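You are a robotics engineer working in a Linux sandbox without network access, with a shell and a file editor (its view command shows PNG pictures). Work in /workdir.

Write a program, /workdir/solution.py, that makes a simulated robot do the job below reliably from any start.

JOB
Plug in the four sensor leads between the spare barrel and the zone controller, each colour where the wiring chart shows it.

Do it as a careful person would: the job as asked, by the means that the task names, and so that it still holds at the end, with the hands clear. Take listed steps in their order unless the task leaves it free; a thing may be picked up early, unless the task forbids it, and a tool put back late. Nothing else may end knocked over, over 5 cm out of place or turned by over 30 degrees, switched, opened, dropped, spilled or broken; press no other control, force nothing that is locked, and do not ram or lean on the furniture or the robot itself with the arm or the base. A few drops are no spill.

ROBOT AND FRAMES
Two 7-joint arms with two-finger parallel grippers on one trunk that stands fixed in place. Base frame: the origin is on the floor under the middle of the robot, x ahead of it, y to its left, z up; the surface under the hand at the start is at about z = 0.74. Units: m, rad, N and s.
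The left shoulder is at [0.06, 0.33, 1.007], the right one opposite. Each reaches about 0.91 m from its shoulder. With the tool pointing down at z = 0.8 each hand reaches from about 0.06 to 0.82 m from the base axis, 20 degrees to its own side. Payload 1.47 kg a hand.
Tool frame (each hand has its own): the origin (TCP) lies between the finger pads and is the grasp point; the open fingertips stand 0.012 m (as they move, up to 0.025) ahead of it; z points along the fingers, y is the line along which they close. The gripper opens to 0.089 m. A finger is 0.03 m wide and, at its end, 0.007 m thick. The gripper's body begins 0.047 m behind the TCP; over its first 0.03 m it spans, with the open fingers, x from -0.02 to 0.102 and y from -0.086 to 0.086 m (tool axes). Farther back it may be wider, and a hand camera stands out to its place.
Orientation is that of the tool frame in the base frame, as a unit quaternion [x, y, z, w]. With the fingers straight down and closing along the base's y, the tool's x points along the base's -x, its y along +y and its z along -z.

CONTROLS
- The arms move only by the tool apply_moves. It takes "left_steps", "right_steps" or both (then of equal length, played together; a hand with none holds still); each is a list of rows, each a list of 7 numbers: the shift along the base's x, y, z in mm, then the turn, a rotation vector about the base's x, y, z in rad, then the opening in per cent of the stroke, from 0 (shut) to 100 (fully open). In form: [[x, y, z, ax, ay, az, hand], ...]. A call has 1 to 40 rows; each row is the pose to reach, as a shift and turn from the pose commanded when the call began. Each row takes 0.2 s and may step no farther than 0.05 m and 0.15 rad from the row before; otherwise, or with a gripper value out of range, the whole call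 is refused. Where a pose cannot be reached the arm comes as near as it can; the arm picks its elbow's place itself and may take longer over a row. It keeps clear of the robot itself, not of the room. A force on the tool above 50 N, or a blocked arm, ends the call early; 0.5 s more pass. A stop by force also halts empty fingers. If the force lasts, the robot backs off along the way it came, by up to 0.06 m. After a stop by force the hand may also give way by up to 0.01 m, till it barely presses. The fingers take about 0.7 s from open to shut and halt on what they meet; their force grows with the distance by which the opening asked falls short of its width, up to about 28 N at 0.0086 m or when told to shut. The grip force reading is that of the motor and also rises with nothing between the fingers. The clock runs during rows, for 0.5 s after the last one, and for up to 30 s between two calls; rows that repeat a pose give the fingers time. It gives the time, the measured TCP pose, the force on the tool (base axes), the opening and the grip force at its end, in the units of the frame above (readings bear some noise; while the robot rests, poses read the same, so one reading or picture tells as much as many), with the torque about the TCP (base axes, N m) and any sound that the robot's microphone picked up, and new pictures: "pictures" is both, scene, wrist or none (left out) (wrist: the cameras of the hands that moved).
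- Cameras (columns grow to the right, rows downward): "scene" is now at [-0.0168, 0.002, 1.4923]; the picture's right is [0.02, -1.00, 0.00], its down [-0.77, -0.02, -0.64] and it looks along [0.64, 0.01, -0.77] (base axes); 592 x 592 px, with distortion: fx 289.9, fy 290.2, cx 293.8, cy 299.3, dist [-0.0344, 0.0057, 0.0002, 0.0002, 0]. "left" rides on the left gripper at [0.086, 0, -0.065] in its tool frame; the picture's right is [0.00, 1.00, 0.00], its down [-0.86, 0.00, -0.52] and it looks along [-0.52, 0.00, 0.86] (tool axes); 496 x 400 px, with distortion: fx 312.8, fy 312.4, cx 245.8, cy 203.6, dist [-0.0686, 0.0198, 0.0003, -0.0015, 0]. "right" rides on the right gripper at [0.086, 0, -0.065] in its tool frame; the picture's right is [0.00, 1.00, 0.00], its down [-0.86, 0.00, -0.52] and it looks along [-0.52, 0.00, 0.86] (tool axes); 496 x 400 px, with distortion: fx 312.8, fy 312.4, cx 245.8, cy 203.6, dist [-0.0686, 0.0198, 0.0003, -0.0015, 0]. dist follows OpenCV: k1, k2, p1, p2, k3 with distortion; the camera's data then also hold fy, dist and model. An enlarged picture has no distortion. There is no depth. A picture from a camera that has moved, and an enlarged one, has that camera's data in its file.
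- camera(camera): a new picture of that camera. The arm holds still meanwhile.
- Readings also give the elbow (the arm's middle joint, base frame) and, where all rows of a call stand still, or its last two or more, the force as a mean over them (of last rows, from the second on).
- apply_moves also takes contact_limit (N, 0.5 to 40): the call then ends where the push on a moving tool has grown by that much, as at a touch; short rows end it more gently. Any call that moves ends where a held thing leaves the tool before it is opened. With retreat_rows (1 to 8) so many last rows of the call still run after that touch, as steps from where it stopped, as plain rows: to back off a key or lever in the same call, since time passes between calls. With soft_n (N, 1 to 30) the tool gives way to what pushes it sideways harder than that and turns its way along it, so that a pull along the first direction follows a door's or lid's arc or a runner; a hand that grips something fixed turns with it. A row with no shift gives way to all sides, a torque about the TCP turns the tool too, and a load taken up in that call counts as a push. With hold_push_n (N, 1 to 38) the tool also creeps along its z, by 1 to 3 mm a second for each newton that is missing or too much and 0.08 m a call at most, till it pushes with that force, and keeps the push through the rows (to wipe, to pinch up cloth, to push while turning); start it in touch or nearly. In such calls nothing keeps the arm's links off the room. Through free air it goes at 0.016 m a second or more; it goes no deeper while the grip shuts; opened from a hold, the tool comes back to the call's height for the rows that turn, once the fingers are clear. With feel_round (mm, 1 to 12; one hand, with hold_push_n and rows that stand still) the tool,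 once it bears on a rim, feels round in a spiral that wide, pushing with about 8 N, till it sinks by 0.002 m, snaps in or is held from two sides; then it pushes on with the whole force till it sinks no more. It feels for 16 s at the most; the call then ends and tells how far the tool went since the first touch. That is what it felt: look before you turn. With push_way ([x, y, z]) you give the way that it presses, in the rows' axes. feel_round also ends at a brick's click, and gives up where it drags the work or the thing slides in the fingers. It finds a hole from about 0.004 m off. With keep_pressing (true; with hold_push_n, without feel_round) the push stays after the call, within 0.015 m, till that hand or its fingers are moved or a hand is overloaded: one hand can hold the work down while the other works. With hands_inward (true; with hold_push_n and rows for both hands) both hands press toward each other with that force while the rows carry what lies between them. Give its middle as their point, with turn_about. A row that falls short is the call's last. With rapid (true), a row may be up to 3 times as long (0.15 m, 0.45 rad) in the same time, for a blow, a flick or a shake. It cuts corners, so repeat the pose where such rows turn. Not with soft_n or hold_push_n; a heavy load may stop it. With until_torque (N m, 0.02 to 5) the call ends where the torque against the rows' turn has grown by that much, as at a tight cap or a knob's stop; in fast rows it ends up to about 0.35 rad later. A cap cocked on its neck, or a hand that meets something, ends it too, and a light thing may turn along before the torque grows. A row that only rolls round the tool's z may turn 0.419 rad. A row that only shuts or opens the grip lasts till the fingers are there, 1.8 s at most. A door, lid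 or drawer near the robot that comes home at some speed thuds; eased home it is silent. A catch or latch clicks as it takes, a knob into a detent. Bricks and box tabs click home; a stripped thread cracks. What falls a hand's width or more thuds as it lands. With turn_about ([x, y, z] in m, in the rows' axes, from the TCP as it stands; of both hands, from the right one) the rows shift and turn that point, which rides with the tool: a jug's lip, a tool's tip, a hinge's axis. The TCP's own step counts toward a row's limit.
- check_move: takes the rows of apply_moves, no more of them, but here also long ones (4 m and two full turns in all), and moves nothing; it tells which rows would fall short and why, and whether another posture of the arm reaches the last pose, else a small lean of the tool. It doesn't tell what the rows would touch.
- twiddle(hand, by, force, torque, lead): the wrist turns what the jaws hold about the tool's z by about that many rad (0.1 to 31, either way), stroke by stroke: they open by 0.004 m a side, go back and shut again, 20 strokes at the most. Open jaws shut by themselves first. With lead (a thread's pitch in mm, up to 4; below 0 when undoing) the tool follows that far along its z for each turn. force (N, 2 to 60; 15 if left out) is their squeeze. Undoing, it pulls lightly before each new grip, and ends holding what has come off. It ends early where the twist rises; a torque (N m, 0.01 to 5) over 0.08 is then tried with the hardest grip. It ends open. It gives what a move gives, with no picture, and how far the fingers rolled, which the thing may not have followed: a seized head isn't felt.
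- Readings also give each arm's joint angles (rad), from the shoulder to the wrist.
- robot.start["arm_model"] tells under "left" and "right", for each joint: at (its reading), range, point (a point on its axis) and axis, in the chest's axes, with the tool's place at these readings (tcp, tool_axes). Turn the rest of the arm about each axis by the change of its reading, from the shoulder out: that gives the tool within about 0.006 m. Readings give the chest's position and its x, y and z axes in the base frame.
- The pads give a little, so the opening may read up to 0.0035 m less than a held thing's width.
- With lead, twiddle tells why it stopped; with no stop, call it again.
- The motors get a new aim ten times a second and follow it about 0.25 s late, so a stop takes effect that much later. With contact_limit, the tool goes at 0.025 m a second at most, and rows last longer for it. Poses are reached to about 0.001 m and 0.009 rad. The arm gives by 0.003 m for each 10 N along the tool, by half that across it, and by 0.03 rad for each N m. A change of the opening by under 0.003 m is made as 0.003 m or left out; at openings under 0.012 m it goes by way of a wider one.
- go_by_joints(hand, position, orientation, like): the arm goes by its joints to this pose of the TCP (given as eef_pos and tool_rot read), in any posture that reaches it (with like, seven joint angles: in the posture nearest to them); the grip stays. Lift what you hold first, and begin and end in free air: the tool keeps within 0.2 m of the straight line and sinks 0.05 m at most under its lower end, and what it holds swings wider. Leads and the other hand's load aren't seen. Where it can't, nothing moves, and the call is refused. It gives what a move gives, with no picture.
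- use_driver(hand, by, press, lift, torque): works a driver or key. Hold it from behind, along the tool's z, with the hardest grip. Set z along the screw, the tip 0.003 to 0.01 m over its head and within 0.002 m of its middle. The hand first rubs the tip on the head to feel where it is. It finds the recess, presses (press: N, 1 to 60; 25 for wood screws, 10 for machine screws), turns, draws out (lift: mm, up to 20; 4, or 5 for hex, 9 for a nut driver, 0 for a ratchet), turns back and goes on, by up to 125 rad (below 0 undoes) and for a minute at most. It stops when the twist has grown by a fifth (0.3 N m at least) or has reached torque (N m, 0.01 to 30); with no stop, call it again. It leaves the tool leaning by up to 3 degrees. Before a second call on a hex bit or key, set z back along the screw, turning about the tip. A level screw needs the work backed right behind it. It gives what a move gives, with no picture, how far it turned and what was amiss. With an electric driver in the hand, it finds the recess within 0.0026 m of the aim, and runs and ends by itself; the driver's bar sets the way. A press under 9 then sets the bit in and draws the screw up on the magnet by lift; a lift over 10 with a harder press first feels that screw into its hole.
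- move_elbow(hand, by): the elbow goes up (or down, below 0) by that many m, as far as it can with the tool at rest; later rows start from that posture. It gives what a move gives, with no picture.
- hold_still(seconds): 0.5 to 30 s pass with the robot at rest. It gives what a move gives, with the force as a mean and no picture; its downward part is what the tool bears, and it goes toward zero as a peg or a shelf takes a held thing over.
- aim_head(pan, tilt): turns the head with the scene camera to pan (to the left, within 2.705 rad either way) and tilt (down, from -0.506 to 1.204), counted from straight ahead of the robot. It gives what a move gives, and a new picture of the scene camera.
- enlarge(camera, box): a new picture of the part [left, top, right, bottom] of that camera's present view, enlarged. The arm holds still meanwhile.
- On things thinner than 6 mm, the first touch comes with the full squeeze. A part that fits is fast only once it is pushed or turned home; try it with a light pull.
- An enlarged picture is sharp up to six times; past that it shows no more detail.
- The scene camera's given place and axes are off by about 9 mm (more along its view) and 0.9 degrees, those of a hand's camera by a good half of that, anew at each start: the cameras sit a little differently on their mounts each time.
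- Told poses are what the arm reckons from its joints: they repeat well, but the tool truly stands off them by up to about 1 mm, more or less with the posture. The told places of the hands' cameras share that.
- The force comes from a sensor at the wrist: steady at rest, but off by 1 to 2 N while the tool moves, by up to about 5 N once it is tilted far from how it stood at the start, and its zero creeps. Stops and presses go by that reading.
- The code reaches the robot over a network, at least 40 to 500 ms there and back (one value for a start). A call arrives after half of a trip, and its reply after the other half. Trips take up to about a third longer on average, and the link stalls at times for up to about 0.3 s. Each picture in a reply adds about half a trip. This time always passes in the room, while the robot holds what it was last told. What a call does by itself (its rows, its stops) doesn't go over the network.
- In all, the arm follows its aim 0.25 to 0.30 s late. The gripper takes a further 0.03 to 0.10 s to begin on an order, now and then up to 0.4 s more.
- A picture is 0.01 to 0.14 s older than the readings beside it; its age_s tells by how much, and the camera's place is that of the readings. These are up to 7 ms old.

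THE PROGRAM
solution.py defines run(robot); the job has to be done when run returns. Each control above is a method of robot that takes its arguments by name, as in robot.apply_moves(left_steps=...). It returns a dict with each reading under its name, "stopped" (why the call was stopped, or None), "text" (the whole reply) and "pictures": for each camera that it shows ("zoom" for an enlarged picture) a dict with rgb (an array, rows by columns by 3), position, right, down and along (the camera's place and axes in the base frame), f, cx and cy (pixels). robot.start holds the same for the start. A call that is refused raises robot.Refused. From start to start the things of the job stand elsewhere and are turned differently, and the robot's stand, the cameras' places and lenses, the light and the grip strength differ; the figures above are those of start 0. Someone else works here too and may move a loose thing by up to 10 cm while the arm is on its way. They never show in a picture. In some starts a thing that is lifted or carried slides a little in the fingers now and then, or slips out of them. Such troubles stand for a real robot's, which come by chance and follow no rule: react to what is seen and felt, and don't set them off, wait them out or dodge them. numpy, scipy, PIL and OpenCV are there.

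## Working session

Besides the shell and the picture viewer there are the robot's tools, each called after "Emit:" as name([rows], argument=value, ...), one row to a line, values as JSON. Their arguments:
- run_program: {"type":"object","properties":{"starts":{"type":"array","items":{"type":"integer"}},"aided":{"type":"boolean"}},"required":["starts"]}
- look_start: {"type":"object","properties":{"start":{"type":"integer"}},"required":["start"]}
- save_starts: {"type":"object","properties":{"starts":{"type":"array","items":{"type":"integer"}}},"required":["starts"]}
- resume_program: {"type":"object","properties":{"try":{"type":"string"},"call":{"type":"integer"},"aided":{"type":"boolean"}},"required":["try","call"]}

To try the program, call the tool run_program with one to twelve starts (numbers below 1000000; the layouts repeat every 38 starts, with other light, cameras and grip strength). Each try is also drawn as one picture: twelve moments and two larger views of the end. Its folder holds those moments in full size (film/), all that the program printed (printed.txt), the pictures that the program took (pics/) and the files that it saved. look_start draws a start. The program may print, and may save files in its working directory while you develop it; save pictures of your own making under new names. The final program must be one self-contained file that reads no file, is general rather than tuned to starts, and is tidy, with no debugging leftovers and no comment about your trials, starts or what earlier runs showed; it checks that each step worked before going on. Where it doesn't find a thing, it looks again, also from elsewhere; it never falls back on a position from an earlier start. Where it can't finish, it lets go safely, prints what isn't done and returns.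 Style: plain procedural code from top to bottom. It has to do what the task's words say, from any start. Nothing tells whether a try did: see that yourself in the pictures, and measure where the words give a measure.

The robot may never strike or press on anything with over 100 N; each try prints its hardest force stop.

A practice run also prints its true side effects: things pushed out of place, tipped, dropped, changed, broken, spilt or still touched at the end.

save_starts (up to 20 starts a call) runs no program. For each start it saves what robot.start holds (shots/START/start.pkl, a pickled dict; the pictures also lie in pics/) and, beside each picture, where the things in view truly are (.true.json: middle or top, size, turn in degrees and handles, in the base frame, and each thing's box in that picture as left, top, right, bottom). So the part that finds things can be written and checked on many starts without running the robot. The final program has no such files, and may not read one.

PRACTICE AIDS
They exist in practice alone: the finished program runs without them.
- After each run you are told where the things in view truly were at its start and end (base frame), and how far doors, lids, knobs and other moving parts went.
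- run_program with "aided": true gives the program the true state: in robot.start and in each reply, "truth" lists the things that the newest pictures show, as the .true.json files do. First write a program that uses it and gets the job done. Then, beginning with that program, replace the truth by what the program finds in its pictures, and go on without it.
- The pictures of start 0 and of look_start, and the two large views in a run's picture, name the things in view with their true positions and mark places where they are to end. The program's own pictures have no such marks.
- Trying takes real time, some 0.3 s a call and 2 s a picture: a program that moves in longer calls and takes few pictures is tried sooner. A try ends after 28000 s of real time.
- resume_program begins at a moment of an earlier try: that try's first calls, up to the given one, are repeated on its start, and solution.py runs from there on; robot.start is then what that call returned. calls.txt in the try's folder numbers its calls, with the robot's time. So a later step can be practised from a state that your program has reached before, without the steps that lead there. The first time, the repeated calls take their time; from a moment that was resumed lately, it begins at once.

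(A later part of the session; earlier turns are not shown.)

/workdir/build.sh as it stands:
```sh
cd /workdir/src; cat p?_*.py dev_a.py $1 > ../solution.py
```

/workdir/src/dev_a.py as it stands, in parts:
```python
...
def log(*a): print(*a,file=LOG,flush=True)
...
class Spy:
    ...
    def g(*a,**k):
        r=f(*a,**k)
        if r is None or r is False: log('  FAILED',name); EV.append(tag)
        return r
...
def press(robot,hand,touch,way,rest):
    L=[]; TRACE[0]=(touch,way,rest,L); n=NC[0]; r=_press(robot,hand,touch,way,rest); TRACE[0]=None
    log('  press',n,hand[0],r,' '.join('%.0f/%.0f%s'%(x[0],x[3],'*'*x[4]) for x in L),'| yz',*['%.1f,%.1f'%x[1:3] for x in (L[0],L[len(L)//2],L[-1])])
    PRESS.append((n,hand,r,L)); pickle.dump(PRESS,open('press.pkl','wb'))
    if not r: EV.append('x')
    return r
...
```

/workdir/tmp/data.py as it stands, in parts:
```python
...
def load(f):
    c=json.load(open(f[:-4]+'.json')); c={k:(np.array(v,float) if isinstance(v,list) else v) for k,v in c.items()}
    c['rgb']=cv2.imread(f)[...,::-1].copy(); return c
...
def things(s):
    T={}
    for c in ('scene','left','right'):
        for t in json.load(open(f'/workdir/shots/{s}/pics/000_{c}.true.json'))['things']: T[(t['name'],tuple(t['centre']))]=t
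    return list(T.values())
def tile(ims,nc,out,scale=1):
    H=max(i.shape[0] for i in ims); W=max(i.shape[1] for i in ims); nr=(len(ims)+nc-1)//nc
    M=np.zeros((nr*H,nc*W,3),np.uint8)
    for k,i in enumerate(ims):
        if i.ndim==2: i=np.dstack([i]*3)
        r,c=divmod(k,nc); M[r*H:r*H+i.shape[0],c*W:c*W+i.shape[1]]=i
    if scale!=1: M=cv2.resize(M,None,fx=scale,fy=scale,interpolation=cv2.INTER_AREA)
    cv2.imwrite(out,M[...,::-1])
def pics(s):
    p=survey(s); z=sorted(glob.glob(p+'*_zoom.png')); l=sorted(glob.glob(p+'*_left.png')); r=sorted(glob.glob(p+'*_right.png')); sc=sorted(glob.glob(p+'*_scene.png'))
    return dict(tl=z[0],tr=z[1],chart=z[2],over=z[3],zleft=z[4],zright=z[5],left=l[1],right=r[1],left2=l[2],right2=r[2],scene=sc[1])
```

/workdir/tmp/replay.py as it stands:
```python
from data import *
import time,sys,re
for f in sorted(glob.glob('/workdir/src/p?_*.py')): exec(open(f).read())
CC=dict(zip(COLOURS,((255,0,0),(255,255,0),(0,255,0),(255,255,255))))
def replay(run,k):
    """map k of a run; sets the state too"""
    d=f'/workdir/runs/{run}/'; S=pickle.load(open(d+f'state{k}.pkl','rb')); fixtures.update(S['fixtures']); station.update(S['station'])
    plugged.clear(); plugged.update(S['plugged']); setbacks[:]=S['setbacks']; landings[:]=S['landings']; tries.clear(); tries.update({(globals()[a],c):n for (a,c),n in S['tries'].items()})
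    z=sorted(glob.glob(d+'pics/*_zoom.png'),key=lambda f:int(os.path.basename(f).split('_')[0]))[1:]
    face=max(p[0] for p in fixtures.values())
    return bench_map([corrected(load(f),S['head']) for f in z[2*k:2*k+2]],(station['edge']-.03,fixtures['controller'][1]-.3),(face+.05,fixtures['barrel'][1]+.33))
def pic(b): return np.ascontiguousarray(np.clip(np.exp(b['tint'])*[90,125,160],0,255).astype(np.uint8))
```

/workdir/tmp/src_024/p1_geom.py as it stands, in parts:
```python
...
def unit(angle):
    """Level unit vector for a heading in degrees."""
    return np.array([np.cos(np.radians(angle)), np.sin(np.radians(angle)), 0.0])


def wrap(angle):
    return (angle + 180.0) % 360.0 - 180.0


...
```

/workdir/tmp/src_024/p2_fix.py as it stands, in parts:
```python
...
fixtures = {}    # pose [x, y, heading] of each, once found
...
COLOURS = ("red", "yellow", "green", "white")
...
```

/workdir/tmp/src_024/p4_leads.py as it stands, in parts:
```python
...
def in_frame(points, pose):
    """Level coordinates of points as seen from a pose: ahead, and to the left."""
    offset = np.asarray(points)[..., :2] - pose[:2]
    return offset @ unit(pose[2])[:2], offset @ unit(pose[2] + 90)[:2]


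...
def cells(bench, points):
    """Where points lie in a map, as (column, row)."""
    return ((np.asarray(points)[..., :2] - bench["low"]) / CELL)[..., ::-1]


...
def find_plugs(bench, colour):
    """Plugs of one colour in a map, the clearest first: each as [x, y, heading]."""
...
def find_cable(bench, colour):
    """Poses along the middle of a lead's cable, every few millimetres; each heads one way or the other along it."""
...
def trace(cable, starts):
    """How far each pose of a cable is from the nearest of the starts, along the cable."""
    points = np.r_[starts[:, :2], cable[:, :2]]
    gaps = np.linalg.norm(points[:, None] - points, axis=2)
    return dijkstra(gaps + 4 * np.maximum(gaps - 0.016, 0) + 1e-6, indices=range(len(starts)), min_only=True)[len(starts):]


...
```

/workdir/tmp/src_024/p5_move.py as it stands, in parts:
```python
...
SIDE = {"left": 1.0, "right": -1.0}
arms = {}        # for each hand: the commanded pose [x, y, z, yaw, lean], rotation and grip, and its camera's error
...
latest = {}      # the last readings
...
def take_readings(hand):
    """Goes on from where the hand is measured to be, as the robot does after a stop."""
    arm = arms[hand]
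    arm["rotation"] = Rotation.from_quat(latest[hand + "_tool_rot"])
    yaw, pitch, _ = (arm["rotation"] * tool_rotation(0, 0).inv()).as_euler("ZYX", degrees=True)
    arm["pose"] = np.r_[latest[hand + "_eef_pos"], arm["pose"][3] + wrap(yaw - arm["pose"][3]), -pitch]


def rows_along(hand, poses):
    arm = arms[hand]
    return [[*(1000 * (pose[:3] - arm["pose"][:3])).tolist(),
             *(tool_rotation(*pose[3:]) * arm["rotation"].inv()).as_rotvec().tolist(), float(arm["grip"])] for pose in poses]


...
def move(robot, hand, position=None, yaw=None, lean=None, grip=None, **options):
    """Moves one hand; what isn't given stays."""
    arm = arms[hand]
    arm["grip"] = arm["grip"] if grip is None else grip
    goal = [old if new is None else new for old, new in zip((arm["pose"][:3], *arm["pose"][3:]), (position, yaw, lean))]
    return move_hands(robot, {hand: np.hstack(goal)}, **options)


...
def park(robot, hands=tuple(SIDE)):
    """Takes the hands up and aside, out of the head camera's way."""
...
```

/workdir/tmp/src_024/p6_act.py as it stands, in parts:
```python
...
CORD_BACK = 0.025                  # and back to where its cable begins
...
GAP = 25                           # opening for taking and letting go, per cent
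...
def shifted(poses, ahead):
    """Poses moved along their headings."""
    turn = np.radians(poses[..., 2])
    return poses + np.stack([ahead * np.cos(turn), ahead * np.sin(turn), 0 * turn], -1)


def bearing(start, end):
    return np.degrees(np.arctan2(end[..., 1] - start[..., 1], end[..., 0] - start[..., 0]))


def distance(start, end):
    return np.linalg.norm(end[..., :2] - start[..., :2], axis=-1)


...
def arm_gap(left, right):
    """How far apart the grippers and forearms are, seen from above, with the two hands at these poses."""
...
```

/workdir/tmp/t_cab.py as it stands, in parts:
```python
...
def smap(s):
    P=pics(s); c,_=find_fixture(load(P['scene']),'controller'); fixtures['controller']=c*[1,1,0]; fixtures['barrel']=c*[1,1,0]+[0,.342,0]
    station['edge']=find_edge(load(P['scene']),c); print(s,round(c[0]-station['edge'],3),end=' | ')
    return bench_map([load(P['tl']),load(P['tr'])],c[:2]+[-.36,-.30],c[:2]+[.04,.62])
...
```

```bash
cd /workdir/tmp; cat t_cab.py | head -30; python3 -c "
from data import *
for t in things(30):
    if 'sensor' not in t['name']: print({k:v for k,v in t.items() if k!='box'})
" | cut -c1-200 | head -30; ls ../shots/30/pics; ls ../runs | tr '\n' ' '
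```

```text
from data import *
import time,sys
exec(open('../src/p1_geom.py').read()+open('../src/p2_fix.py').read()+open('../src/p4_leads.py').read())
CC=dict(zip(COLOURS,((255,0,0),(255,255,0),(0,255,0),(255,255,255))))
def smap(s):
    P=pics(s); c,_=find_fixture(load(P['scene']),'controller'); fixtures['controller']=c*[1,1,0]; fixtures['barrel']=c*[1,1,0]+[0,.342,0]
    station['edge']=find_edge(load(P['scene']),c); print(s,round(c[0]-station['edge'],3),end=' | ')
    return bench_map([load(P['tl']),load(P['tr'])],c[:2]+[-.36,-.30],c[:2]+[.04,.62])
def draw(b):
    im=np.ascontiguousarray(np.dstack([70*b['taken'],70*b['taken'],70*b['taken']+40]).astype(np.uint8))
    for k in COLOURS:
        for q in cells(b,find_cable(b,k)).round().astype(int): cv2.circle(im,tuple(map(int,q)),1,CC[k],-1)
        for p in find_plugs(b,k):
            q=cells(b,place(patch((0,30),(0,)),p[:3])).astype(int); cv2.arrowedLine(im,tuple(map(int,q[0])),tuple(map(int,q[1])),CC[k],2)
    return im[::-1,::-1]
if __name__=='__main__':
    ims=[draw(smap(int(s))) for s in sys.argv[1:]]
    tile(ims,3,'a.png',.56)
000_left.json
000_left.png
000_left.true.json
000_right.json
000_right.png
000_right.true.json
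000_scene.json
000_scene.png
000_scene.true.json
002_start1 004_start0 005_start0 006_start0 007_start0 008_start0 008_start1 008_start10 008_start11 008_start2 008_start3 008_start4 008_start5 008_start6 008_start7 008_start8 008_start9 009_start12 009_start13 009_start14 009_start15 009_start16 009_start17 009_start18 009_start19 009_start20 009_start21 009_start22 009_start23 010_start0 011_start0 012_start0 013_start0 013_start14 013_start19 014_start14 014_start19 014_start2 014_start5 015_start14 016_start14 017_start14 018_start13 018_start19 018_start3 018_start8 019_start8 020_start19 021_start1 021_start12 021_start13 021_start14 021_start17 021_start19 021_start3 021_start5 022_start13 023_start13 024_start0 024_start14 024_start17 024_start2 024_start24 024_start29 024_start30 024_start4 024_start5 024_start7 
```

```bash
cd /workdir/tmp; cat > t_all.py <<'E'
from t_cab import *
ims=[]; 
for s in range(24):
    b=smap(s); pickle.dump((b,dict(fixtures),dict(station)),open(f'map{s}.pkl','wb')) if 0 else None
    im=np.ascontiguousarray(np.clip(np.exp(b['tint'])*[90,125,160],0,255).astype(np.uint8))
    for h,sg in (('l',1),('r',-1)):
        q=cells(b,np.array([.06,.33*sg])).astype(int); cv2.circle(im,(int(q[0]),int(q[1])),680,(255,0,255) if sg>0 else (0,255,255),2)
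    q=cells(b,fixtures['controller']-[.065,0,0]).astype(int); cv2.line(im,(0,int(q[1])),(2000,int(q[1])),(0,0,0),1)
    im=np.ascontiguousarray(im[::-1,::-1][30:-15,30:-20]); cv2.putText(im,str(s),(5,im.shape[0]-6),0,1.3,(255,0,0),3); ims.append(im)
tile(ims,4,'a.png',.46)
E
python3 t_all.py >/dev/null
```

```text
(no output)
```

View /workdir/tmp/a.png

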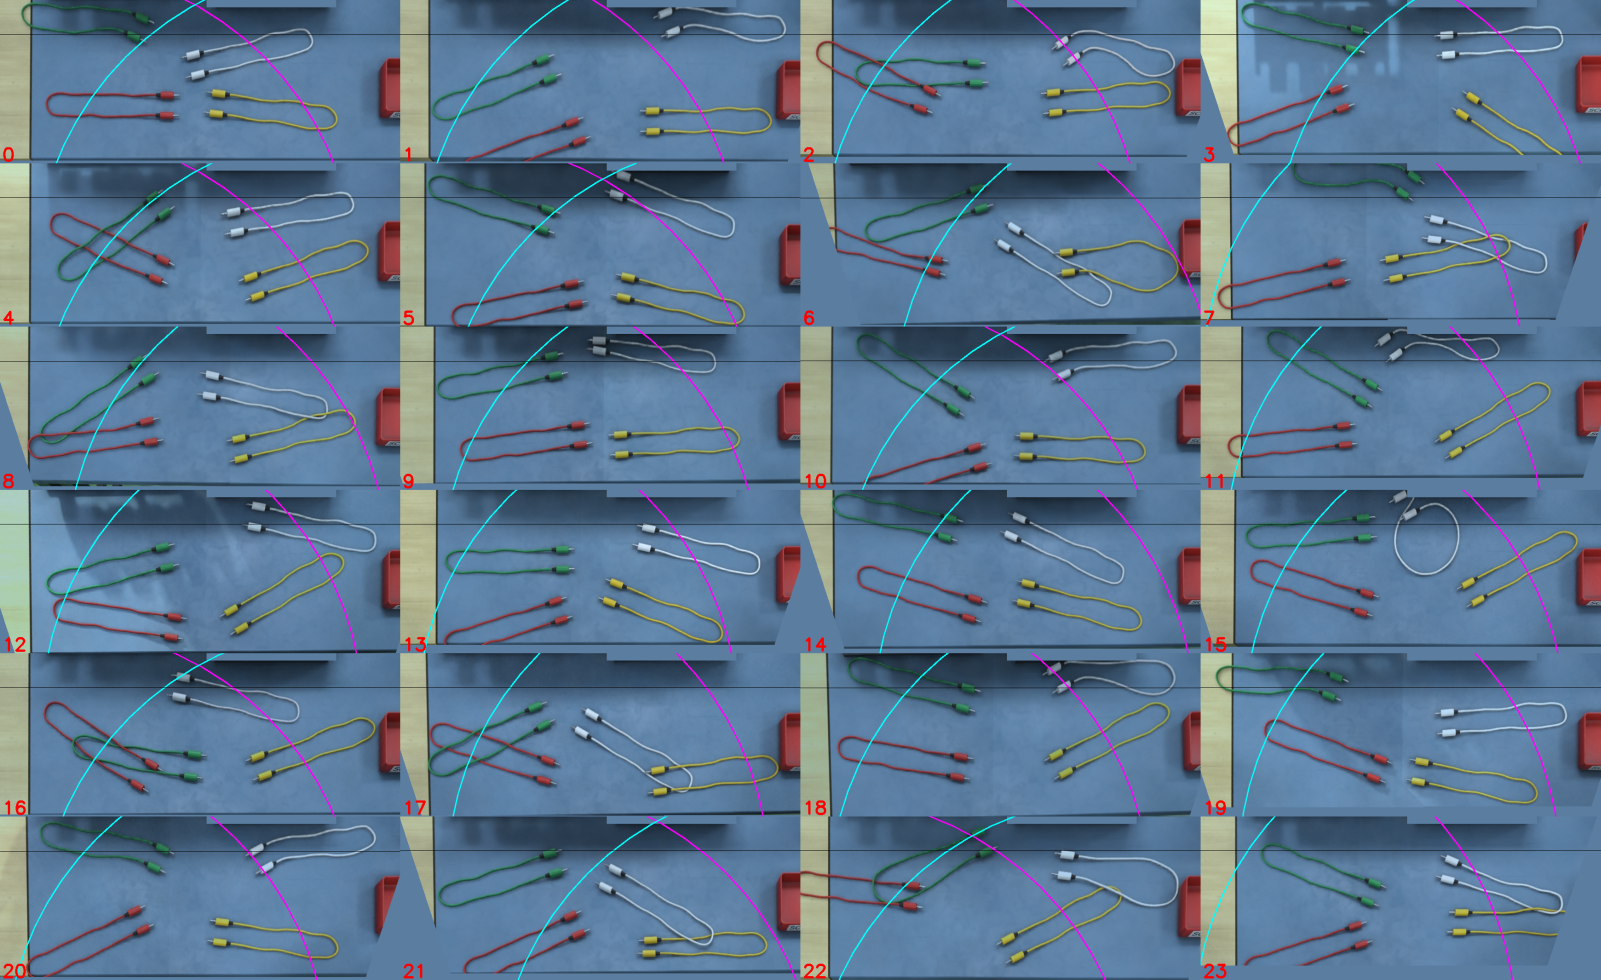

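```bash
cd /workdir/tmp; grep -E "call|FAILED|^  press" ../runs/024_start24/log.txt | tail -22 | cut -c1-200; cat > t_press.py <<'E'
import pickle,glob,numpy as np
np.set_printoptions(precision=1,suppress=True,linewidth=200)
R=[]
for f in sorted(glob.glob('/workdir/runs/024_*/press.pkl')):
    for n,h,r,L in pickle.load(open(f,'rb')):
        L=np.array(L,float)
        if not r or not L[:,4].any(): continue
        k=int(np.flatnonzero(L[:,4])[0]); pk=L[:k+1,3].max()
        a=L[0]; b=L[max(k-2,0)]; e=L[-1]
        R.append((pk,f.split('_start')[1][:2].strip('/'),h[0],a[1],a[2],b[1]-a[1],b[2]-a[2],b[5],b[6],b[7]-a[7],b[8]-a[8],b[9]-a[9],*(b[10:13]-a[10:13])*10,e[1],e[2],e[7],e[8],e[9],*(e[10:13]-a[10:13])*10,L[k,0]))
print('peak s h | y0 z0 | dy dz | Fy Fz | dyaw dpitch droll | Tx Ty Tz (x10) | end y z yaw pitch roll T | snapdepth')
for r in sorted(R)[::2]: print('%4.0f %2s %s'%r[:3],' '.join('%5.1f'%v for v in r[3:]))
E
python3 t_press.py
```

```text
  FAILED take
5 call 145 gL 2.09 right (0.356 0.248 -18) (0.451 0.058 1) (0.206 0.248 52)
  FAILED lower
  FAILED take
6 call 156 gL 2.30 left (0.356 0.248 -18) (0.352 0.042 1) (0.446 0.338 -18)
7 call 174 wL 1.66 left (0.244 -0.242 -27) (0.368 0.057 1) (0.229 -0.212 -27)
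8 call 192 wC 1.58 left(0.285 0.001 63) right(0.367 -0.031 68) (0.195 0.051 63)
  press 213 l True 5/0 6/2 7/3 9/3 10/4 12/8 12/9 14/9 17/9* 17/12 17/14 17/-0 | yz 0.6,-0.1 0.8,0.3 0.6,0.1
  press 229 r True 3/4 6/2 7/3 9/4 10/6 11/8 12/10 14/9 16/10* 16/14 16/17 16/1 | yz -0.1,-0.5 0.1,0.7 0.4,0.1
9 call 247 gR 0.78 left (0.492 0.220 -0)
  FAILED lower
10 call 255 gR 1.00 left (0.486 0.200 -0)
11 call 267 gR 1.27 left (0.463 0.316 -0)
12 call 277 gL 1.39 left (0.388 0.350 141) (0.189 -0.033 1) (0.343 0.245 151)
13 call 295 yL 0.59 right (0.360 -0.331 -121) (0.364 0.039 1) (0.360 -0.286 -181)
14 call 316 yC 0.04 right(0.343 -0.036 -267) left(0.412 -0.076 97) (0.233 -0.116 -267)
  press 339 r True 4/3 6/6 8/4 9/6 9/9 10/10 10/14 11/16 15/12* 15/16 15/19 15/1 | yz 0.2,-1.5 0.3,-1.0 0.4,-1.5
  press 355 l False 4/3 4/9 4/13 4/14 5/19 5/20 5/25 5/26 5/31 4/3 | yz -0.4,0.3 -0.4,0.3 -0.1,0.5
  press 368 l False 9/8 9/11 10/16 10/17 10/21 10/23 10/28 10/31 10/3 | yz 0.5,3.8 0.5,4.1 0.7,3.1
  press 380 l False 10/6 10/10 10/14 10/16 10/21 11/24 11/25 11/28 11/32 10/2 | yz 0.5,2.8 0.2,3.0 0.4,2.0
  FAILED plug_in
15 call 401 yC 0.20 left(0.328 0.237 15) None
peak s h | y0 z0 | dy dz | Fy Fz | dyaw dpitch droll | Tx Ty Tz (x10) | end y z yaw pitch roll T | snapdepth
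   8 30 r  -0.8  -0.5   0.0   0.1  -0.7   2.3   0.1   0.3  -0.0   0.2   0.3  -0.1  -0.8  -0.5  -0.6  -5.8   0.1   0.6   0.4   0.1  11.7
   9 29 l   0.0   0.1   0.1   0.3   0.8   2.0  -0.0   0.5   0.1   0.4   0.5   0.4   0.5   0.2  -0.2  -5.8   0.0  -0.3   0.1  -0.1  15.4
   9 14 r   0.1  -0.6  -1.0   0.5  -0.9   2.5   0.1   0.6  -0.1  -0.3   1.5   0.0  -0.9  -0.1   0.1  -5.7  -0.0   0.0   1.3   0.5  14.5
  10 29 r  -0.2  -0.0   0.1   0.2  -1.6   2.4   0.0   0.3  -0.1  -0.9   0.3  -0.7  -0.2  -0.3   0.1  -5.8  -0.0  -0.4  -0.2   0.1  14.1
  10 17 r   0.6  -0.2   0.2   0.3  -0.7   1.7  -0.1   0.6  -0.5  -0.5   1.3  -1.1   1.0  -0.2  -0.3  -5.8   0.0  -0.5   1.3  -0.6  16.1
  10 24 r  -0.1  -0.5   0.2   1.2  -0.2   2.7   0.1   0.3  -0.0  -0.2   1.5   0.1   0.4   0.1   0.1  -6.0   0.3  -0.4   0.8   0.1  15.6
  10  7 l   0.3  -0.4   0.3   0.4   1.2   2.0  -0.5   0.6   0.1   0.3   1.1  -0.1   0.6  -0.4   0.0  -6.0  -0.2   0.3   0.2  -0.8  14.2
  11  2 l   0.6  -0.4   0.1   0.4   1.5   2.8  -0.2   0.6   0.1  -0.3   1.0   0.2   0.9  -0.4   0.1  -6.0   0.1  -1.1   0.7  -1.1  15.7
  11 14 l  -0.8   0.1   0.4   0.3  -0.5   2.0  -0.3   0.8   0.0  -0.4   1.6  -0.6  -0.2  -0.1   0.2  -5.8  -0.2  -0.7   1.3  -1.2  13.7
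  12  5 r   0.2   0.1   0.1   0.3  -0.7   1.0   0.2   0.5  -0.0  -0.1   0.8  -0.3  -0.2   0.1   0.0  -5.6  -0.1   0.7   0.1   0.8  12.7
  12 14 l  -0.7  -0.5   0.2   0.7  -0.2   2.4   0.0   0.8   0.0   0.0   2.2  -0.1  -0.5  -0.5   0.3  -5.7  -0.0  -0.5   1.7  -0.6  13.9
  12 30 r  -1.2  -1.3   0.2   0.5   0.0   2.0   0.0   0.8  -0.1   0.1   1.9   0.1  -1.0  -1.3  -0.5  -5.3   0.0  -0.3   1.6  -0.1  13.6
  13 30 l   0.6   0.2  -0.1  -0.1  -0.1   3.0  -0.1   0.6   0.1  -0.1   1.0  -0.2   0.9  -0.0   0.0  -5.6  -0.3  -0.5   0.8  -0.5  14.0
  14  2 r   1.6  -0.5  -0.1   0.5  -0.4   2.3  -0.2   0.7  -0.2  -0.3   1.4  -0.8   1.4  -0.2  -0.1  -5.6   0.0  -0.2   0.9  -0.4  13.6
  14 17 r   0.9   0.4  -0.2   0.3  -0.2   2.5   0.2   0.7  -0.1   0.3   1.0   0.1   0.6   0.4   0.0  -5.8  -0.1   0.2   0.3   0.1  15.1
  14  7 l   0.0  -0.6   0.1   0.5   0.2   2.4  -0.1   0.8   0.1   0.0   1.3   0.0   0.3  -0.3   0.2  -5.8  -0.2  -0.1   0.5  -0.4  11.9
  14  2 r   1.2  -0.0   0.2   0.5  -0.7   3.4   0.0   0.7  -0.2  -0.5   1.5  -0.6   1.3  -0.1   0.0  -5.7  -0.1   0.4   1.1   0.2  13.7
  15  2 r   1.3  -0.7   0.2   0.7  -1.3   1.8   0.0   0.9  -0.1  -0.5   2.4  -0.7   1.6  -0.2  -0.2  -5.4   0.1  -0.1   1.5   0.0  14.3
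  16 24 r   0.2  -1.5   0.1   0.5  -1.8   3.1   0.0   0.5  -0.2  -0.1   0.3  -0.8   0.4  -1.5   0.1  -5.7  -0.0  -0.2   0.3   0.0  15.1
  16 30 r  -0.5  -0.1  -0.4   0.6  -0.9   2.5   0.2   1.1  -0.0   0.8   2.0   0.6  -1.1  -0.3  -0.5  -5.6  -0.1   0.6   0.7   0.7  12.2
  17  7 r  -0.3  -0.0  -0.4   0.9  -0.8   3.8   0.4   1.3  -0.2   0.5   2.0   0.4  -0.7  -0.0   0.2  -5.7  -0.0  -0.5   1.9   0.5  15.6
  18 17 l   0.1  -1.5   0.1   0.5  -0.1   2.6   0.1   1.3  -0.0  -0.4   2.5   0.0  -0.0  -1.3  -0.5  -5.8   0.0  -0.3   2.7   0.0  13.2
  18  0 l  -0.1  -0.2   0.0   0.4   1.1   3.1  -0.2   0.8   0.1   0.0   1.8   0.2   0.0  -0.4  -0.1  -5.8   0.0  -0.4   0.9  -0.5  14.1
  18 30 l   0.5  -0.3   0.1   0.8   0.5   3.2  -0.3   1.1   0.1  -0.2   2.0  -0.3   0.6  -0.0   0.2  -6.0  -0.0   0.0   0.5  -0.3  14.5
  19 14 r  -0.7  -0.0  -0.3   0.9  -1.1   3.8   0.4   1.1  -0.2   0.0   2.8   0.2  -1.2   0.1   0.2  -5.7  -0.1   0.4   1.9   0.6  13.3
  19  7 r  -0.1  -0.5  -0.7   1.2  -0.2   3.9   0.2   1.3  -0.2   0.0   3.3   0.2  -0.7  -0.4  -0.2  -5.8  -0.2  -1.0   2.5  -0.5  15.5
  20 17 r   1.1   0.2  -0.4   0.8  -0.8   1.6   0.4   1.3  -0.2   0.4   3.0  -0.1   0.8  -0.0  -0.3  -5.6   0.0   1.1   1.3   1.6  14.0
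  20  2 l   0.2  -0.4   0.5   0.5   0.9   1.9  -0.5   0.9   0.1  -0.5   1.8  -0.2   0.4  -0.1   0.1  -5.6  -0.1  -0.9   1.1  -1.0  13.7
  20 29 r  -0.2  -0.0   0.0   0.7  -1.1   2.5   0.1   1.1  -0.1   1.2   2.4   0.1  -0.3  -0.3   0.2  -5.8  -0.0   1.7   0.8   0.5  13.3
  20  5 l  -0.0  -0.2   0.1   0.8   0.2   3.9  -0.1   1.1   0.0  -0.5   1.9  -0.2   0.2  -0.1  -0.0  -5.6   0.1  -0.7   1.3  -0.3  13.1
  22  0 r   0.5   0.4   0.2   0.6  -2.1   2.6   0.2   1.1  -0.4  -0.4   2.4  -0.9   0.6   0.3   0.2  -6.0   0.3   0.2   0.8   0.2  14.5
  23 30 r  -0.8   0.1  -0.2   0.8  -1.5   3.5   0.1   1.6  -0.4  -0.2   3.8  -0.1  -1.1  -0.1  -0.6  -5.8   0.1   0.3   1.7   0.6  12.6
  25  5 r   0.1   0.6   0.0  -0.6  -0.2  -0.5   0.2   2.0  -0.1   0.3   4.0   0.2   0.1  -1.5  -0.2  -5.0   0.2   0.1   0.1   0.0  20.5
```

```bash
cd /workdir/tmp; cat > t_land.py <<'E'
from replay import *
import warnings
print('run k col hand | len | dyaw | trail | plugs(along,aside,heading) in release frame | apex along aside')
for d in sorted(glob.glob('/workdir/runs/%s_*/log.txt'%sys.argv[1])):
    run=d.split('/')[-2]; T=open(d).read()
    for m in re.finditer(r'^(\d+) call \d+ (\w)L \S+ (\w+) \((.*?)\) \((.*?)\) \((.*?)\)\n(.*?)(?=^\d+ call)',T,re.S|re.M):
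        if 'FAILED take' in m[7]: continue
        k=int(m[1]); c=[x for x in COLOURS if x[0]==m[2]][0]; g,t,r=[np.array(m[i].split(),float) for i in (4,5,6)]
        b=replay(run,k); P=find_plugs(b,c)[:2]; cab=find_cable(b,c)
        L=[trace(cab,shifted(p[None],-CORD_BACK))[distance(g,cab).argmin()] for p in P]
        b=replay(run,k+1); Q=find_plugs(b,c)[:2]; cab=find_cable(b,c); F=np.r_[r[:2],bearing(r,t)]
        s='%s %2d %s%s L %-9s dy %4.0f tr %4.0f |'%(run[9:].ljust(2),k,c[0],m[3][0],','.join('%.0f'%(1000*x) for x in sorted(L)),r[2]-g[2],wrap(F[2]-r[2]))
        for q in sorted(Q,key=lambda q:in_frame(q,F)[1]): s+=' (%3.0f %4.0f %4.0f)'%(*(1000*np.array(in_frame(q,F))),wrap(q[2]-F[2]))
        if len(cab): a,l=in_frame(cab,F); s+=' | back %.0f side %.0f %.0f'%(1000*a.min(),1000*l.min(),1000*l.max())
        print(s,'STOP' if 'STOP' in re.sub(r'cont3.*','',m[7]) else '')
E
python3 t_land.py 024
```

```text
run k col hand | len | dyaw | trail | plugs(along,aside,heading) in release frame | apex along aside
0   2 gl L 181,316   dy  -70 tr  -90 | 
0   5 yl L 235,259   dy  -10 tr   90 | (216  -48   20) (256   18    2) | back -11 side -65 264 
0   7 yr L 192,492   dy  -30 tr   90 | (164  -66    1) (277   27   -1) | back -8 side -68 181 
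14  0 wl L 242,257   dy   10 tr  -90 | (231  -45    8) (258   34   -5) | back -101 side -175 40 
14  3 gl L 198,292   dy  -70 tr   90 | (197  -63    3) (270    1   12) | back -5 side -66 39 
14  4 gr L 227,268   dy   10 tr  -90 | (208  -63   11) (270   15   17) | back -7 side -75 24 
17  0 wl L 235,266   dy    0 tr   90 | (213  -44   14) (258   27   -1) | back -10 side -214 38 
17  1 wl L 248,249   dy   20 tr   90 | (232  -46   10) (240   53   -6) | back -11 side -261 60 
17  3 rl L 215,281   dy   70 tr   90 | (276  -13   -3) (201   40  -19) | back -5 side -43 66 
17  4 rr L 226,271   dy    0 tr   90 | (272  -23   -2) (219   38  -16) | back -3 side -44 61 
17  5 rr L 249,252   dy  -10 tr   90 | (256  -43   11) (240   32    2) | back -5 side -55 42 
17  6 yl L 220,268   dy   20 tr   89 | (261    7  -18) (194   75  -23) | back -11 side -31 95 
17  7 yl L 235,271   dy -120 tr  -90 | (163  -49   10) (229    9    0) | back -37 side -64 49 
17  8 gr L 154,172   dy   30 tr  -90 | (307  -34    4) (150   67   12) | back 4 side -92 65 
17 11 rr L 251,252   dy   30 tr   90 | (251  -48   16) (236   44   43) | back -5 side -61 32 
17 13 yl L 226,226   dy   40 tr  -90 | (262  -11   -8) (203   70  -12) | back -11 side -42 79 
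2   0 rl L 181,316   dy  120 tr   90 | (279  -26    1) (165   70    3) | back -4 side -77 70 
2   2 rr L 251,251   dy  -30 tr   89 | (246  -47   14) (235   37   -5) | back -10 side -57 65 
2   4 gl L 248,323   dy   90 tr   90 | (226   16    9) (149   65   12) | back -28 side -94 61 
2   6 wr L 231,286   dy    0 tr   90 | (214  -52   47) (222   26   51) | back -124 side -278 46 
2  11 wr L 248,268   dy   30 tr   90 | (212  -53   55) (209   40   57) | back -104 side -95 90 
24  0 gl L 229,326   dy   10 tr  -90 | (268  -18   -8) (205   54  -20) | back -19 side -266 79 
24  1 gl L 235,260   dy  -20 tr  -90 | (260  -35    6) (221   55  -13) | back -50 side -280 70 
24  6 gl L 240,258   dy    0 tr  -90 | (249  -48   11) (228   47  -11) | back -8 side -276 61 
24  7 wl L 247,251   dy    0 tr   90 | (236  -38    5) (227   48    0) | back -11 side -60 125 
24 12 gl L 233,266   dy   10 tr   90 | | back -99 side -250 -154 
24 13 yr L 225,263   dy  -60 tr  -90 | (222  -48    8) (261   21    4) | back -5 side -59 41 
29  1 gl L 229,266   dy  -40 tr  -90 | (201  -63   25) (266    9    8) | back -5 side -88 27 
29  5 yr L 224,255   dy  -50 tr  -90 | (224  -53    2) (263   15    7) | back -1 side -58 38 
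29  7 yl L 236,252   dy    0 tr   90 | (236  -39    4) (253   36   -9) | back -2 side -44 70 
29  9 wl L 165,170   dy  -50 tr   90 | (163  -78  -14) (291   14   -8) | back -165 side -218 77 
29 10 wl L 222,270   dy   20 tr   90 | (201  -36   14) (260   34  -11) | back -49 side -266 51 
30  4 wr L 210,350   dy   30 tr   90 | (279  -33   -8) (204   68    7) | back -182 side -196 65 
30  5 gl L 229,272   dy   10 tr  -90 | (273  -18    2) (209   54  -13) | back 1 side -34 78 
30  8 gl L 231,256   dy  -20 tr  -90 | (262  -35    4) (224   47  -13) | back -1 side -45 69 
30  9 gl L 242,246   dy   20 tr  -90 | (228  -56   21) (245   44   -4) | back -2 side -82 60 
5   0 wr L 244,256   dy    0 tr  -90 | (228  -49    6) (254   32   -7) | back -10 side -63 41 
5   2 gl L 155,296   dy  -60 tr   89 | ( 82  -63  -13) (187   51    2) | back -96 side -56 97 
5   3 gl L 208,293   dy  100 tr   90 | (152  -25  129) (189   25    2) | back -68 side -39 61 
5   5 gl L 238,243   dy   30 tr  -90 | (146    3   -8) (177   38  -25) | back -91 side 7 88 
5   6 gl L 249,253   dy   30 tr   89 | (246  -30   -0) (235   33  -15) | back -8 side -54 65 
7   1 gl L 221,269   dy  -50 tr  -90 | (207  -48  -12) (272   13  -19) | back -2 side -60 31 
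7   2 gl L 216,272   dy    0 tr  -91 | (211  -61  -23) (271   16  -19) | back -1 side -55 33 
7   4 yl L 153,271   dy   70 tr  -90 | (284  -24    4) (150   51   -8) | back -6 side -82 55 
7   6 yl L 242,245   dy -100 tr  -90 | (239  -26   12) (225   36  -13) | back -9 side -53 70 
7   8 wl L 205,376   dy  -10 tr   90 | (191  -76    3) (273   11    2) | back -168 side -302 47 
```

```bash
cd /workdir
cat > src/dev_c.py <<'E'
def run(robot):
    latest.update(robot.start)
    for hand in SIDE:
        arms[hand] = {"pose": np.zeros(5), "grip": 0, "error": np.zeros(6)}
        take_readings(hand)
    park(robot)
    arms['right']['grip']=GAP
    Z=0.93
    for yl,yr in ((90,-270),(270,-90),(180,-180),(0,0),(90,60),(-20,-50)):
      for dz in (0.083,0.18):
        park(robot)
        c=np.array([.40,0.0,Z])
        move(robot,'left',c+[0,0,dz],yl,6.0,settle=2)
        out=[]
        for d in (-150,-120,-90,-60,-30,0,180):
            u=unit(d)
            s=c+u*[.2,.3,0] if abs(u[1])>.1 else c+u*.22+[0,-.15,0]
            ok=move(robot,'right',c+[0,-.3,0],yr,6.0) 
            poses=[np.r_[c+u*.24,yr,6]]+[np.r_[c+u*r,yr,6] for r in np.arange(.23,.03,-.01)]
            if d==180: poses=[np.r_[c+u*.18,yr,6]]*7+[np.r_[c+u*r,yr,6] for r in np.arange(.17,.03,-.01)]
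            r=robot.check_move(right_steps=rows_along('right',poses))
            m=re.search(r'row (\d+): (.*?) at',r['text'])
            if m:
                P=poses[int(m[1])-1]; out.append('%d:%.0f(%.0f)%s'%(d,100*distance(c,P),100*arm_gap(np.r_[c[:2],yl],P[[0,1,3]]),m[2][:12]))
            else: out.append('%d:-'%d)
            if yl==90 and d==-90: log(r['text'][:400])
        log(yl,yr,dz,ok,*out)
E
./build.sh dev_c.py
```

```text
(no output)
```

Emit:
run_program(starts=[13], aided=true)

```text
start 13: the program ran to its end; ended at 284 s after 226 calls; force stops 0; side effects: none; picture: runs/025_start13/film.png
truly, at the start (base frame, m): red sensor lead middle [0.263, 0.194, 0.742]; red sensor plug middle [0.284, 0.046, 0.746], turned -164.0 degrees; red sensor plug middle [0.327, 0.059, 0.746], turned -164.0 degrees; yellow sensor lead middle [0.29, -0.202, 0.743]; yellow sensor plug middle [0.324, -0.057, 0.746], turned 155.0 degrees; yellow sensor plug middle [0.365, -0.073, 0.746], turned 154.0 degrees; green sensor lead middle [0.418, 0.19, 0.743]; green sensor plug middle [0.397, 0.043, 0.746], turned 168.0 degrees; green sensor plug middle [0.441, 0.043, 0.746], turned 22.0 degrees; white sensor lead middle [0.431, -0.282, 0.743]; white sensor plug middle [0.444, -0.134, 0.746], turned 156.0 degrees; white sensor plug middle [0.487, -0.144, 0.746], turned 3.0 degrees; red scrap tray middle [0.375, -0.482, 0.755], turned -90.0 degrees
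truly, at the end (base frame, m): red sensor lead middle [0.263, 0.194, 0.742]; red sensor plug middle [0.284, 0.046, 0.746], turned -164.0 degrees; red sensor plug middle [0.327, 0.059, 0.746], turned -164.0 degrees; yellow sensor lead middle [0.29, -0.202, 0.743]; yellow sensor plug middle [0.324, -0.057, 0.746], turned 155.0 degrees; yellow sensor plug middle [0.365, -0.073, 0.746], turned 154.0 degrees; green sensor lead middle [0.418, 0.19, 0.743]; green sensor plug middle [0.397, 0.043, 0.746], turned 168.0 degrees; green sensor plug middle [0.441, 0.043, 0.746], turned 22.0 degrees; white sensor lead middle [0.431, -0.282, 0.743]; white sensor plug middle [0.444, -0.134, 0.746], turned 156.0 degrees; white sensor plug middle [0.487, -0.144, 0.746], turned 3.0 degrees; red scrap tray middle [0.375, -0.482, 0.755], turned -90.0 degrees; brass die middle [0.41, -0.667, 0.848], turned -90.0 degrees; knurled die nut middle [0.41, -0.667, 0.811], turned -90.0 degrees; empty spool middle [0.848, -0.318, 0.963], turned 93.0 degrees
```

```bash
cd /workdir; grep -v "^  " runs/025_start13/log.txt | cut -c1-420; grep -c "" runs/025_start13/log.txt; grep -E "reach|itself" runs/025_start13/log.txt | grep "^  " | cut -c1-300 | head
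```

```text
right hand would fall short: row 16, 17, 18, 19, 20, 21 (row 16: the arm would meet the other arm; short by 0.012 m and 0.0 rad; no clear posture reaches the last pose from here; it does with the tool turned by [0.0, -0.524, -0.052] rad about the base axes)
90 -270 0.083 True -150:- -120:- -90:- -60:- -30:- 0:- 180:-
right hand would fall short: row 13, 14, 15, 16, 17, 18, 19, 20, 21 (row 13: the arm would meet the other arm; short by 0.011 m and 0.0 rad; no clear posture reaches the last pose from here; it does with the tool turned by [0.0, -0.524, -0.052] rad about the base axes)
90 -270 0.18 True -150:- -120:- -90:- -60:- -30:- 0:- 180:-
270 -90 0.083 True -150:- -120:- -90:- -60:- -30:- 0:- 180:-
270 -90 0.18 True -150:- -120:- -90:- -60:- -30:- 0:- 180:-
180 -180 0.083 True -150:- -120:- -90:- -60:- -30:- 0:- 180:-
180 -180 0.18 True -150:- -120:- -90:- -60:- -30:- 0:- 180:-
0 0 0.083 True -150:- -120:- -90:- -60:- -30:- 0:- 180:-
0 0 0.18 True -150:- -120:- -90:- -60:- -30:- 0:- 180:-
right hand would fall short: row 15, 16, 17, 18, 19, 20, 21 (row 15: the arm would meet the other arm; short by 0.005 m and 0.0 rad; no clear posture reaches the last pose from here; it does with the tool turned by [-0.262, -0.454, -0.052] rad about the base axes)
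90 60 0.083 True -150:- -120:- -90:- -60:- -30:24(14)joint 7 0:24(7)joint 7 180:-
right hand would fall short: row 12, 13, 14, 15, 16, 17, 18, 19, 20, 21 (row 12: the arm would meet the other arm; short by 0.006 m and 0.0 rad; no clear posture reaches the last pose from here; it does with the tool turned by [0.07, -0.244, -0.017] rad about the base axes)
90 60 0.18 True -150:- -120:- -90:- -60:- -30:24(14)joint 7 0:24(7)joint 7 180:-
-20 -50 0.083 True -150:- -120:- -90:- -60:- -30:- 0:- 180:-
-20 -50 0.18 True -150:- -120:- -90:- -60:- -30:- 0:- 180:-
16
```

```bash
cd /workdir; python3 - <<'E'
s=open('src/dev_c.py').read()
s=s.replace("""r'row (\\d+): (.*?) at'""","""r'row (\\d+): (.*?)[;)]'""").replace("m[2][:12]","'' if 'other arm' in m[2] else m[2][:12]").replace("            if yl==90 and d==-90: log(r['text'][:400])\n","").replace("(0.083,0.18)","(0.05,0.083,0.13)")
s=s.replace("(-150,-120,-90,-60,-30,0,180)","(180,-150,-120,-90,-60,-30,0)").replace("if d==180: poses=[np.r_[c+u*.18,yr,6]]*7+[np.r_[c+u*r,yr,6] for r in np.arange(.17,.03,-.01)]","if d in (0,180): poses=[np.r_[c+u*.2+[0,-.15,0],yr,6]]+[np.r_[c+u*r,yr,6] for r in np.arange(.2,.03,-.01)]")
open('src/dev_c.py','w').write(s)
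E
./build.sh dev_c.py
```

```text
(no output)
```

Emit:
run_program(starts=[13], aided=true)

```text
start 13: the program ran to its end; ended at 430 s after 339 calls; force stops 0; side effects: none; picture: runs/026_start13/film.png
truly, at the start (base frame, m): red sensor lead middle [0.263, 0.194, 0.742]; red sensor plug middle [0.284, 0.046, 0.746], turned -164.0 degrees; red sensor plug middle [0.327, 0.059, 0.746], turned -164.0 degrees; yellow sensor lead middle [0.29, -0.202, 0.743]; yellow sensor plug middle [0.324, -0.057, 0.746], turned 155.0 degrees; yellow sensor plug middle [0.365, -0.073, 0.746], turned 154.0 degrees; green sensor lead middle [0.418, 0.19, 0.743]; green sensor plug middle [0.397, 0.043, 0.746], turned 168.0 degrees; green sensor plug middle [0.441, 0.043, 0.746], turned 22.0 degrees; white sensor lead middle [0.431, -0.282, 0.743]; white sensor plug middle [0.444, -0.134, 0.746], turned 156.0 degrees; white sensor plug middle [0.487, -0.144, 0.746], turned 3.0 degrees; red scrap tray middle [0.375, -0.482, 0.755], turned -90.0 degrees
truly, at the end (base frame, m): red sensor lead middle [0.263, 0.194, 0.742]; red sensor plug middle [0.284, 0.046, 0.746], turned -164.0 degrees; red sensor plug middle [0.327, 0.059, 0.746], turned -164.0 degrees; yellow sensor lead middle [0.29, -0.202, 0.743]; yellow sensor plug middle [0.324, -0.057, 0.746], turned 155.0 degrees; yellow sensor plug middle [0.365, -0.073, 0.746], turned 154.0 degrees; green sensor lead middle [0.418, 0.19, 0.743]; green sensor plug middle [0.397, 0.043, 0.746], turned 168.0 degrees; green sensor plug middle [0.441, 0.043, 0.746], turned 22.0 degrees; white sensor lead middle [0.431, -0.282, 0.743]; white sensor plug middle [0.444, -0.134, 0.746], turned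 156.0 degrees; white sensor plug middle [0.487, -0.144, 0.746], turned 3.0 degrees; red scrap tray middle [0.375, -0.482, 0.755], turned -90.0 degrees; brass die middle [0.41, -0.667, 0.848], turned -90.0 degrees; knurled die nut middle [0.41, -0.667, 0.811], turned -90.0 degrees; empty spool middle [0.848, -0.318, 0.963], turned 93.0 degrees
```

```bash
cd /workdir; grep -v "^  " runs/026_start13/log.txt | cut -c1-420
```

```text
90 -270 0.05 True 180:11(8) -150:8(7) -120:7(4) -90:7(1) -60:7(4) -30:8(3) 0:9(2)
90 -270 0.083 True 180:9(6) -150:8(7) -120:8(4) -90:9(3) -60:8(4) -30:9(4) 0:9(2)
90 -270 0.13 True 180:9(6) -150:8(7) -120:10(6) -90:13(7) -60:11(7) -30:8(3) 0:9(2)
270 -90 0.05 True 180:13(5) -150:9(5) -120:9(5) -90:9(3) -60:8(4) -30:8(7) 0:10(6)
270 -90 0.083 True 180:9(3) -150:9(5) -120:9(5) -90:10(4) -60:10(6) -30:9(8) 0:10(6)
270 -90 0.13 True 180:8(3) -150:9(5) -120:9(5) -90:10(4) -60:11(7) -30:9(8) 0:10(6)
180 -180 0.05 True 180:12(5) -150:9(5) -120:8(7) -90:9(9) -60:9(8) -30:7(4) 0:8(2)
180 -180 0.083 True 180:10(4) -150:9(5) -120:9(8) -90:9(9) -60:9(8) -30:8(4) 0:9(3)
180 -180 0.13 True 180:10(4) -150:10(6) -120:9(8) -90:8(8) -60:9(8) -30:10(6) 0:15(6)
0 0 0.05 True 180:11(5) -150:7(4) -120:8(7) -90:8(8) -60:8(7) -30:9(5) 0:9(3)
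0 0 0.083 True 180:10(4) -150:8(4) -120:8(7) -90:8(8) -60:9(8) -30:9(5) 0:12(6)
0 0 0.13 True 180:13(7) -150:10(6) -120:8(7) -90:8(8) -60:9(8) -30:9(5) 0:12(6)
90 60 0.05 True 180:10(7) -150:7(6) -120:7(4) -90:7(1) -60:7(4) -30:24(14)joint 7 at i 0:25(15)joint 7 at i
90 60 0.083 True 180:8(6) -150:7(6) -120:6(3) -90:10(4) -60:9(5) -30:24(14)joint 7 at i 0:25(15)joint 7 at i
90 60 0.13 True 180:10(7) -150:7(6) -120:8(4) -90:13(7) -60:12(8) -30:24(14)joint 7 at i 0:25(15)joint 7 at i
-20 -50 0.05 True 180:13(8) -150:9(7) -120:9(6) -90:9(6) -60:9(4) -30:9(4) 0:9(6)
-20 -50 0.083 True 180:10(5) -150:8(6) -120:9(6) -90:9(6) -60:9(4) -30:10(5) 0:11(7)
-20 -50 0.13 True 180:13(8) -150:8(6) -120:9(6) -90:10(7) -60:9(4) -30:10(5) 0:12(7)
```

```bash
cd /workdir/tmp
python3 -c "
from data import *
for s in (2,6,22,20,1,3,10,21,23,13):
  for t in things(s):
    if 'lead' in t['name'] and 'corners' in t and (min(c[2] for c in t['corners'])<.7415 or (s in (2,6,22) and 'red' in t['name'])): print(s,t['name'][:3],t['corners'])
import cv2
tile([cv2.imread(pics(s)['scene'])[130:480,:,::-1] for s in (22,6)]+[cv2.imread('../runs/024_start%d/pics/003_scene.png'%s)[130:480,:,::-1] for s in (30,24)],2,'a.png',1.3)
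"
```

```text
2 red [[0.529, 0.348, 0.742], [0.496, 0.359, 0.742], [0.389, 0.155, 0.746], [0.432, 0.133, 0.746]]
6 red [[0.447, 0.5, 0.742], [0.417, 0.508, 0.742], [0.35, 0.282, 0.746], [0.376, 0.276, 0.746]]
22 red [[0.554, 0.399, 0.742], [0.519, 0.399, 0.742], [0.487, 0.17, 0.746], [0.53, 0.165, 0.746]]
1 red [[0.353, 0.037, 0.746], [0.269, 0.256, 0.731], [0.252, 0.248, 0.713], [0.311, 0.021, 0.746]]
3 yel [[0.391, -0.116, 0.746], [0.354, -0.092, 0.746], [0.236, -0.293, 0.732], [0.262, -0.303, 0.738]]
10 red [[0.403, 0.084, 0.746], [0.33, 0.307, 0.74], [0.305, 0.298, 0.726], [0.361, 0.071, 0.746]]
23 red [[0.275, 0.033, 0.746], [0.2, 0.257, 0.742], [0.168, 0.243, 0.741], [0.233, 0.02, 0.746]]
13 red [[0.32, 0.082, 0.746], [0.246, 0.306, 0.743], [0.214, 0.292, 0.739], [0.277, 0.069, 0.746]]
```

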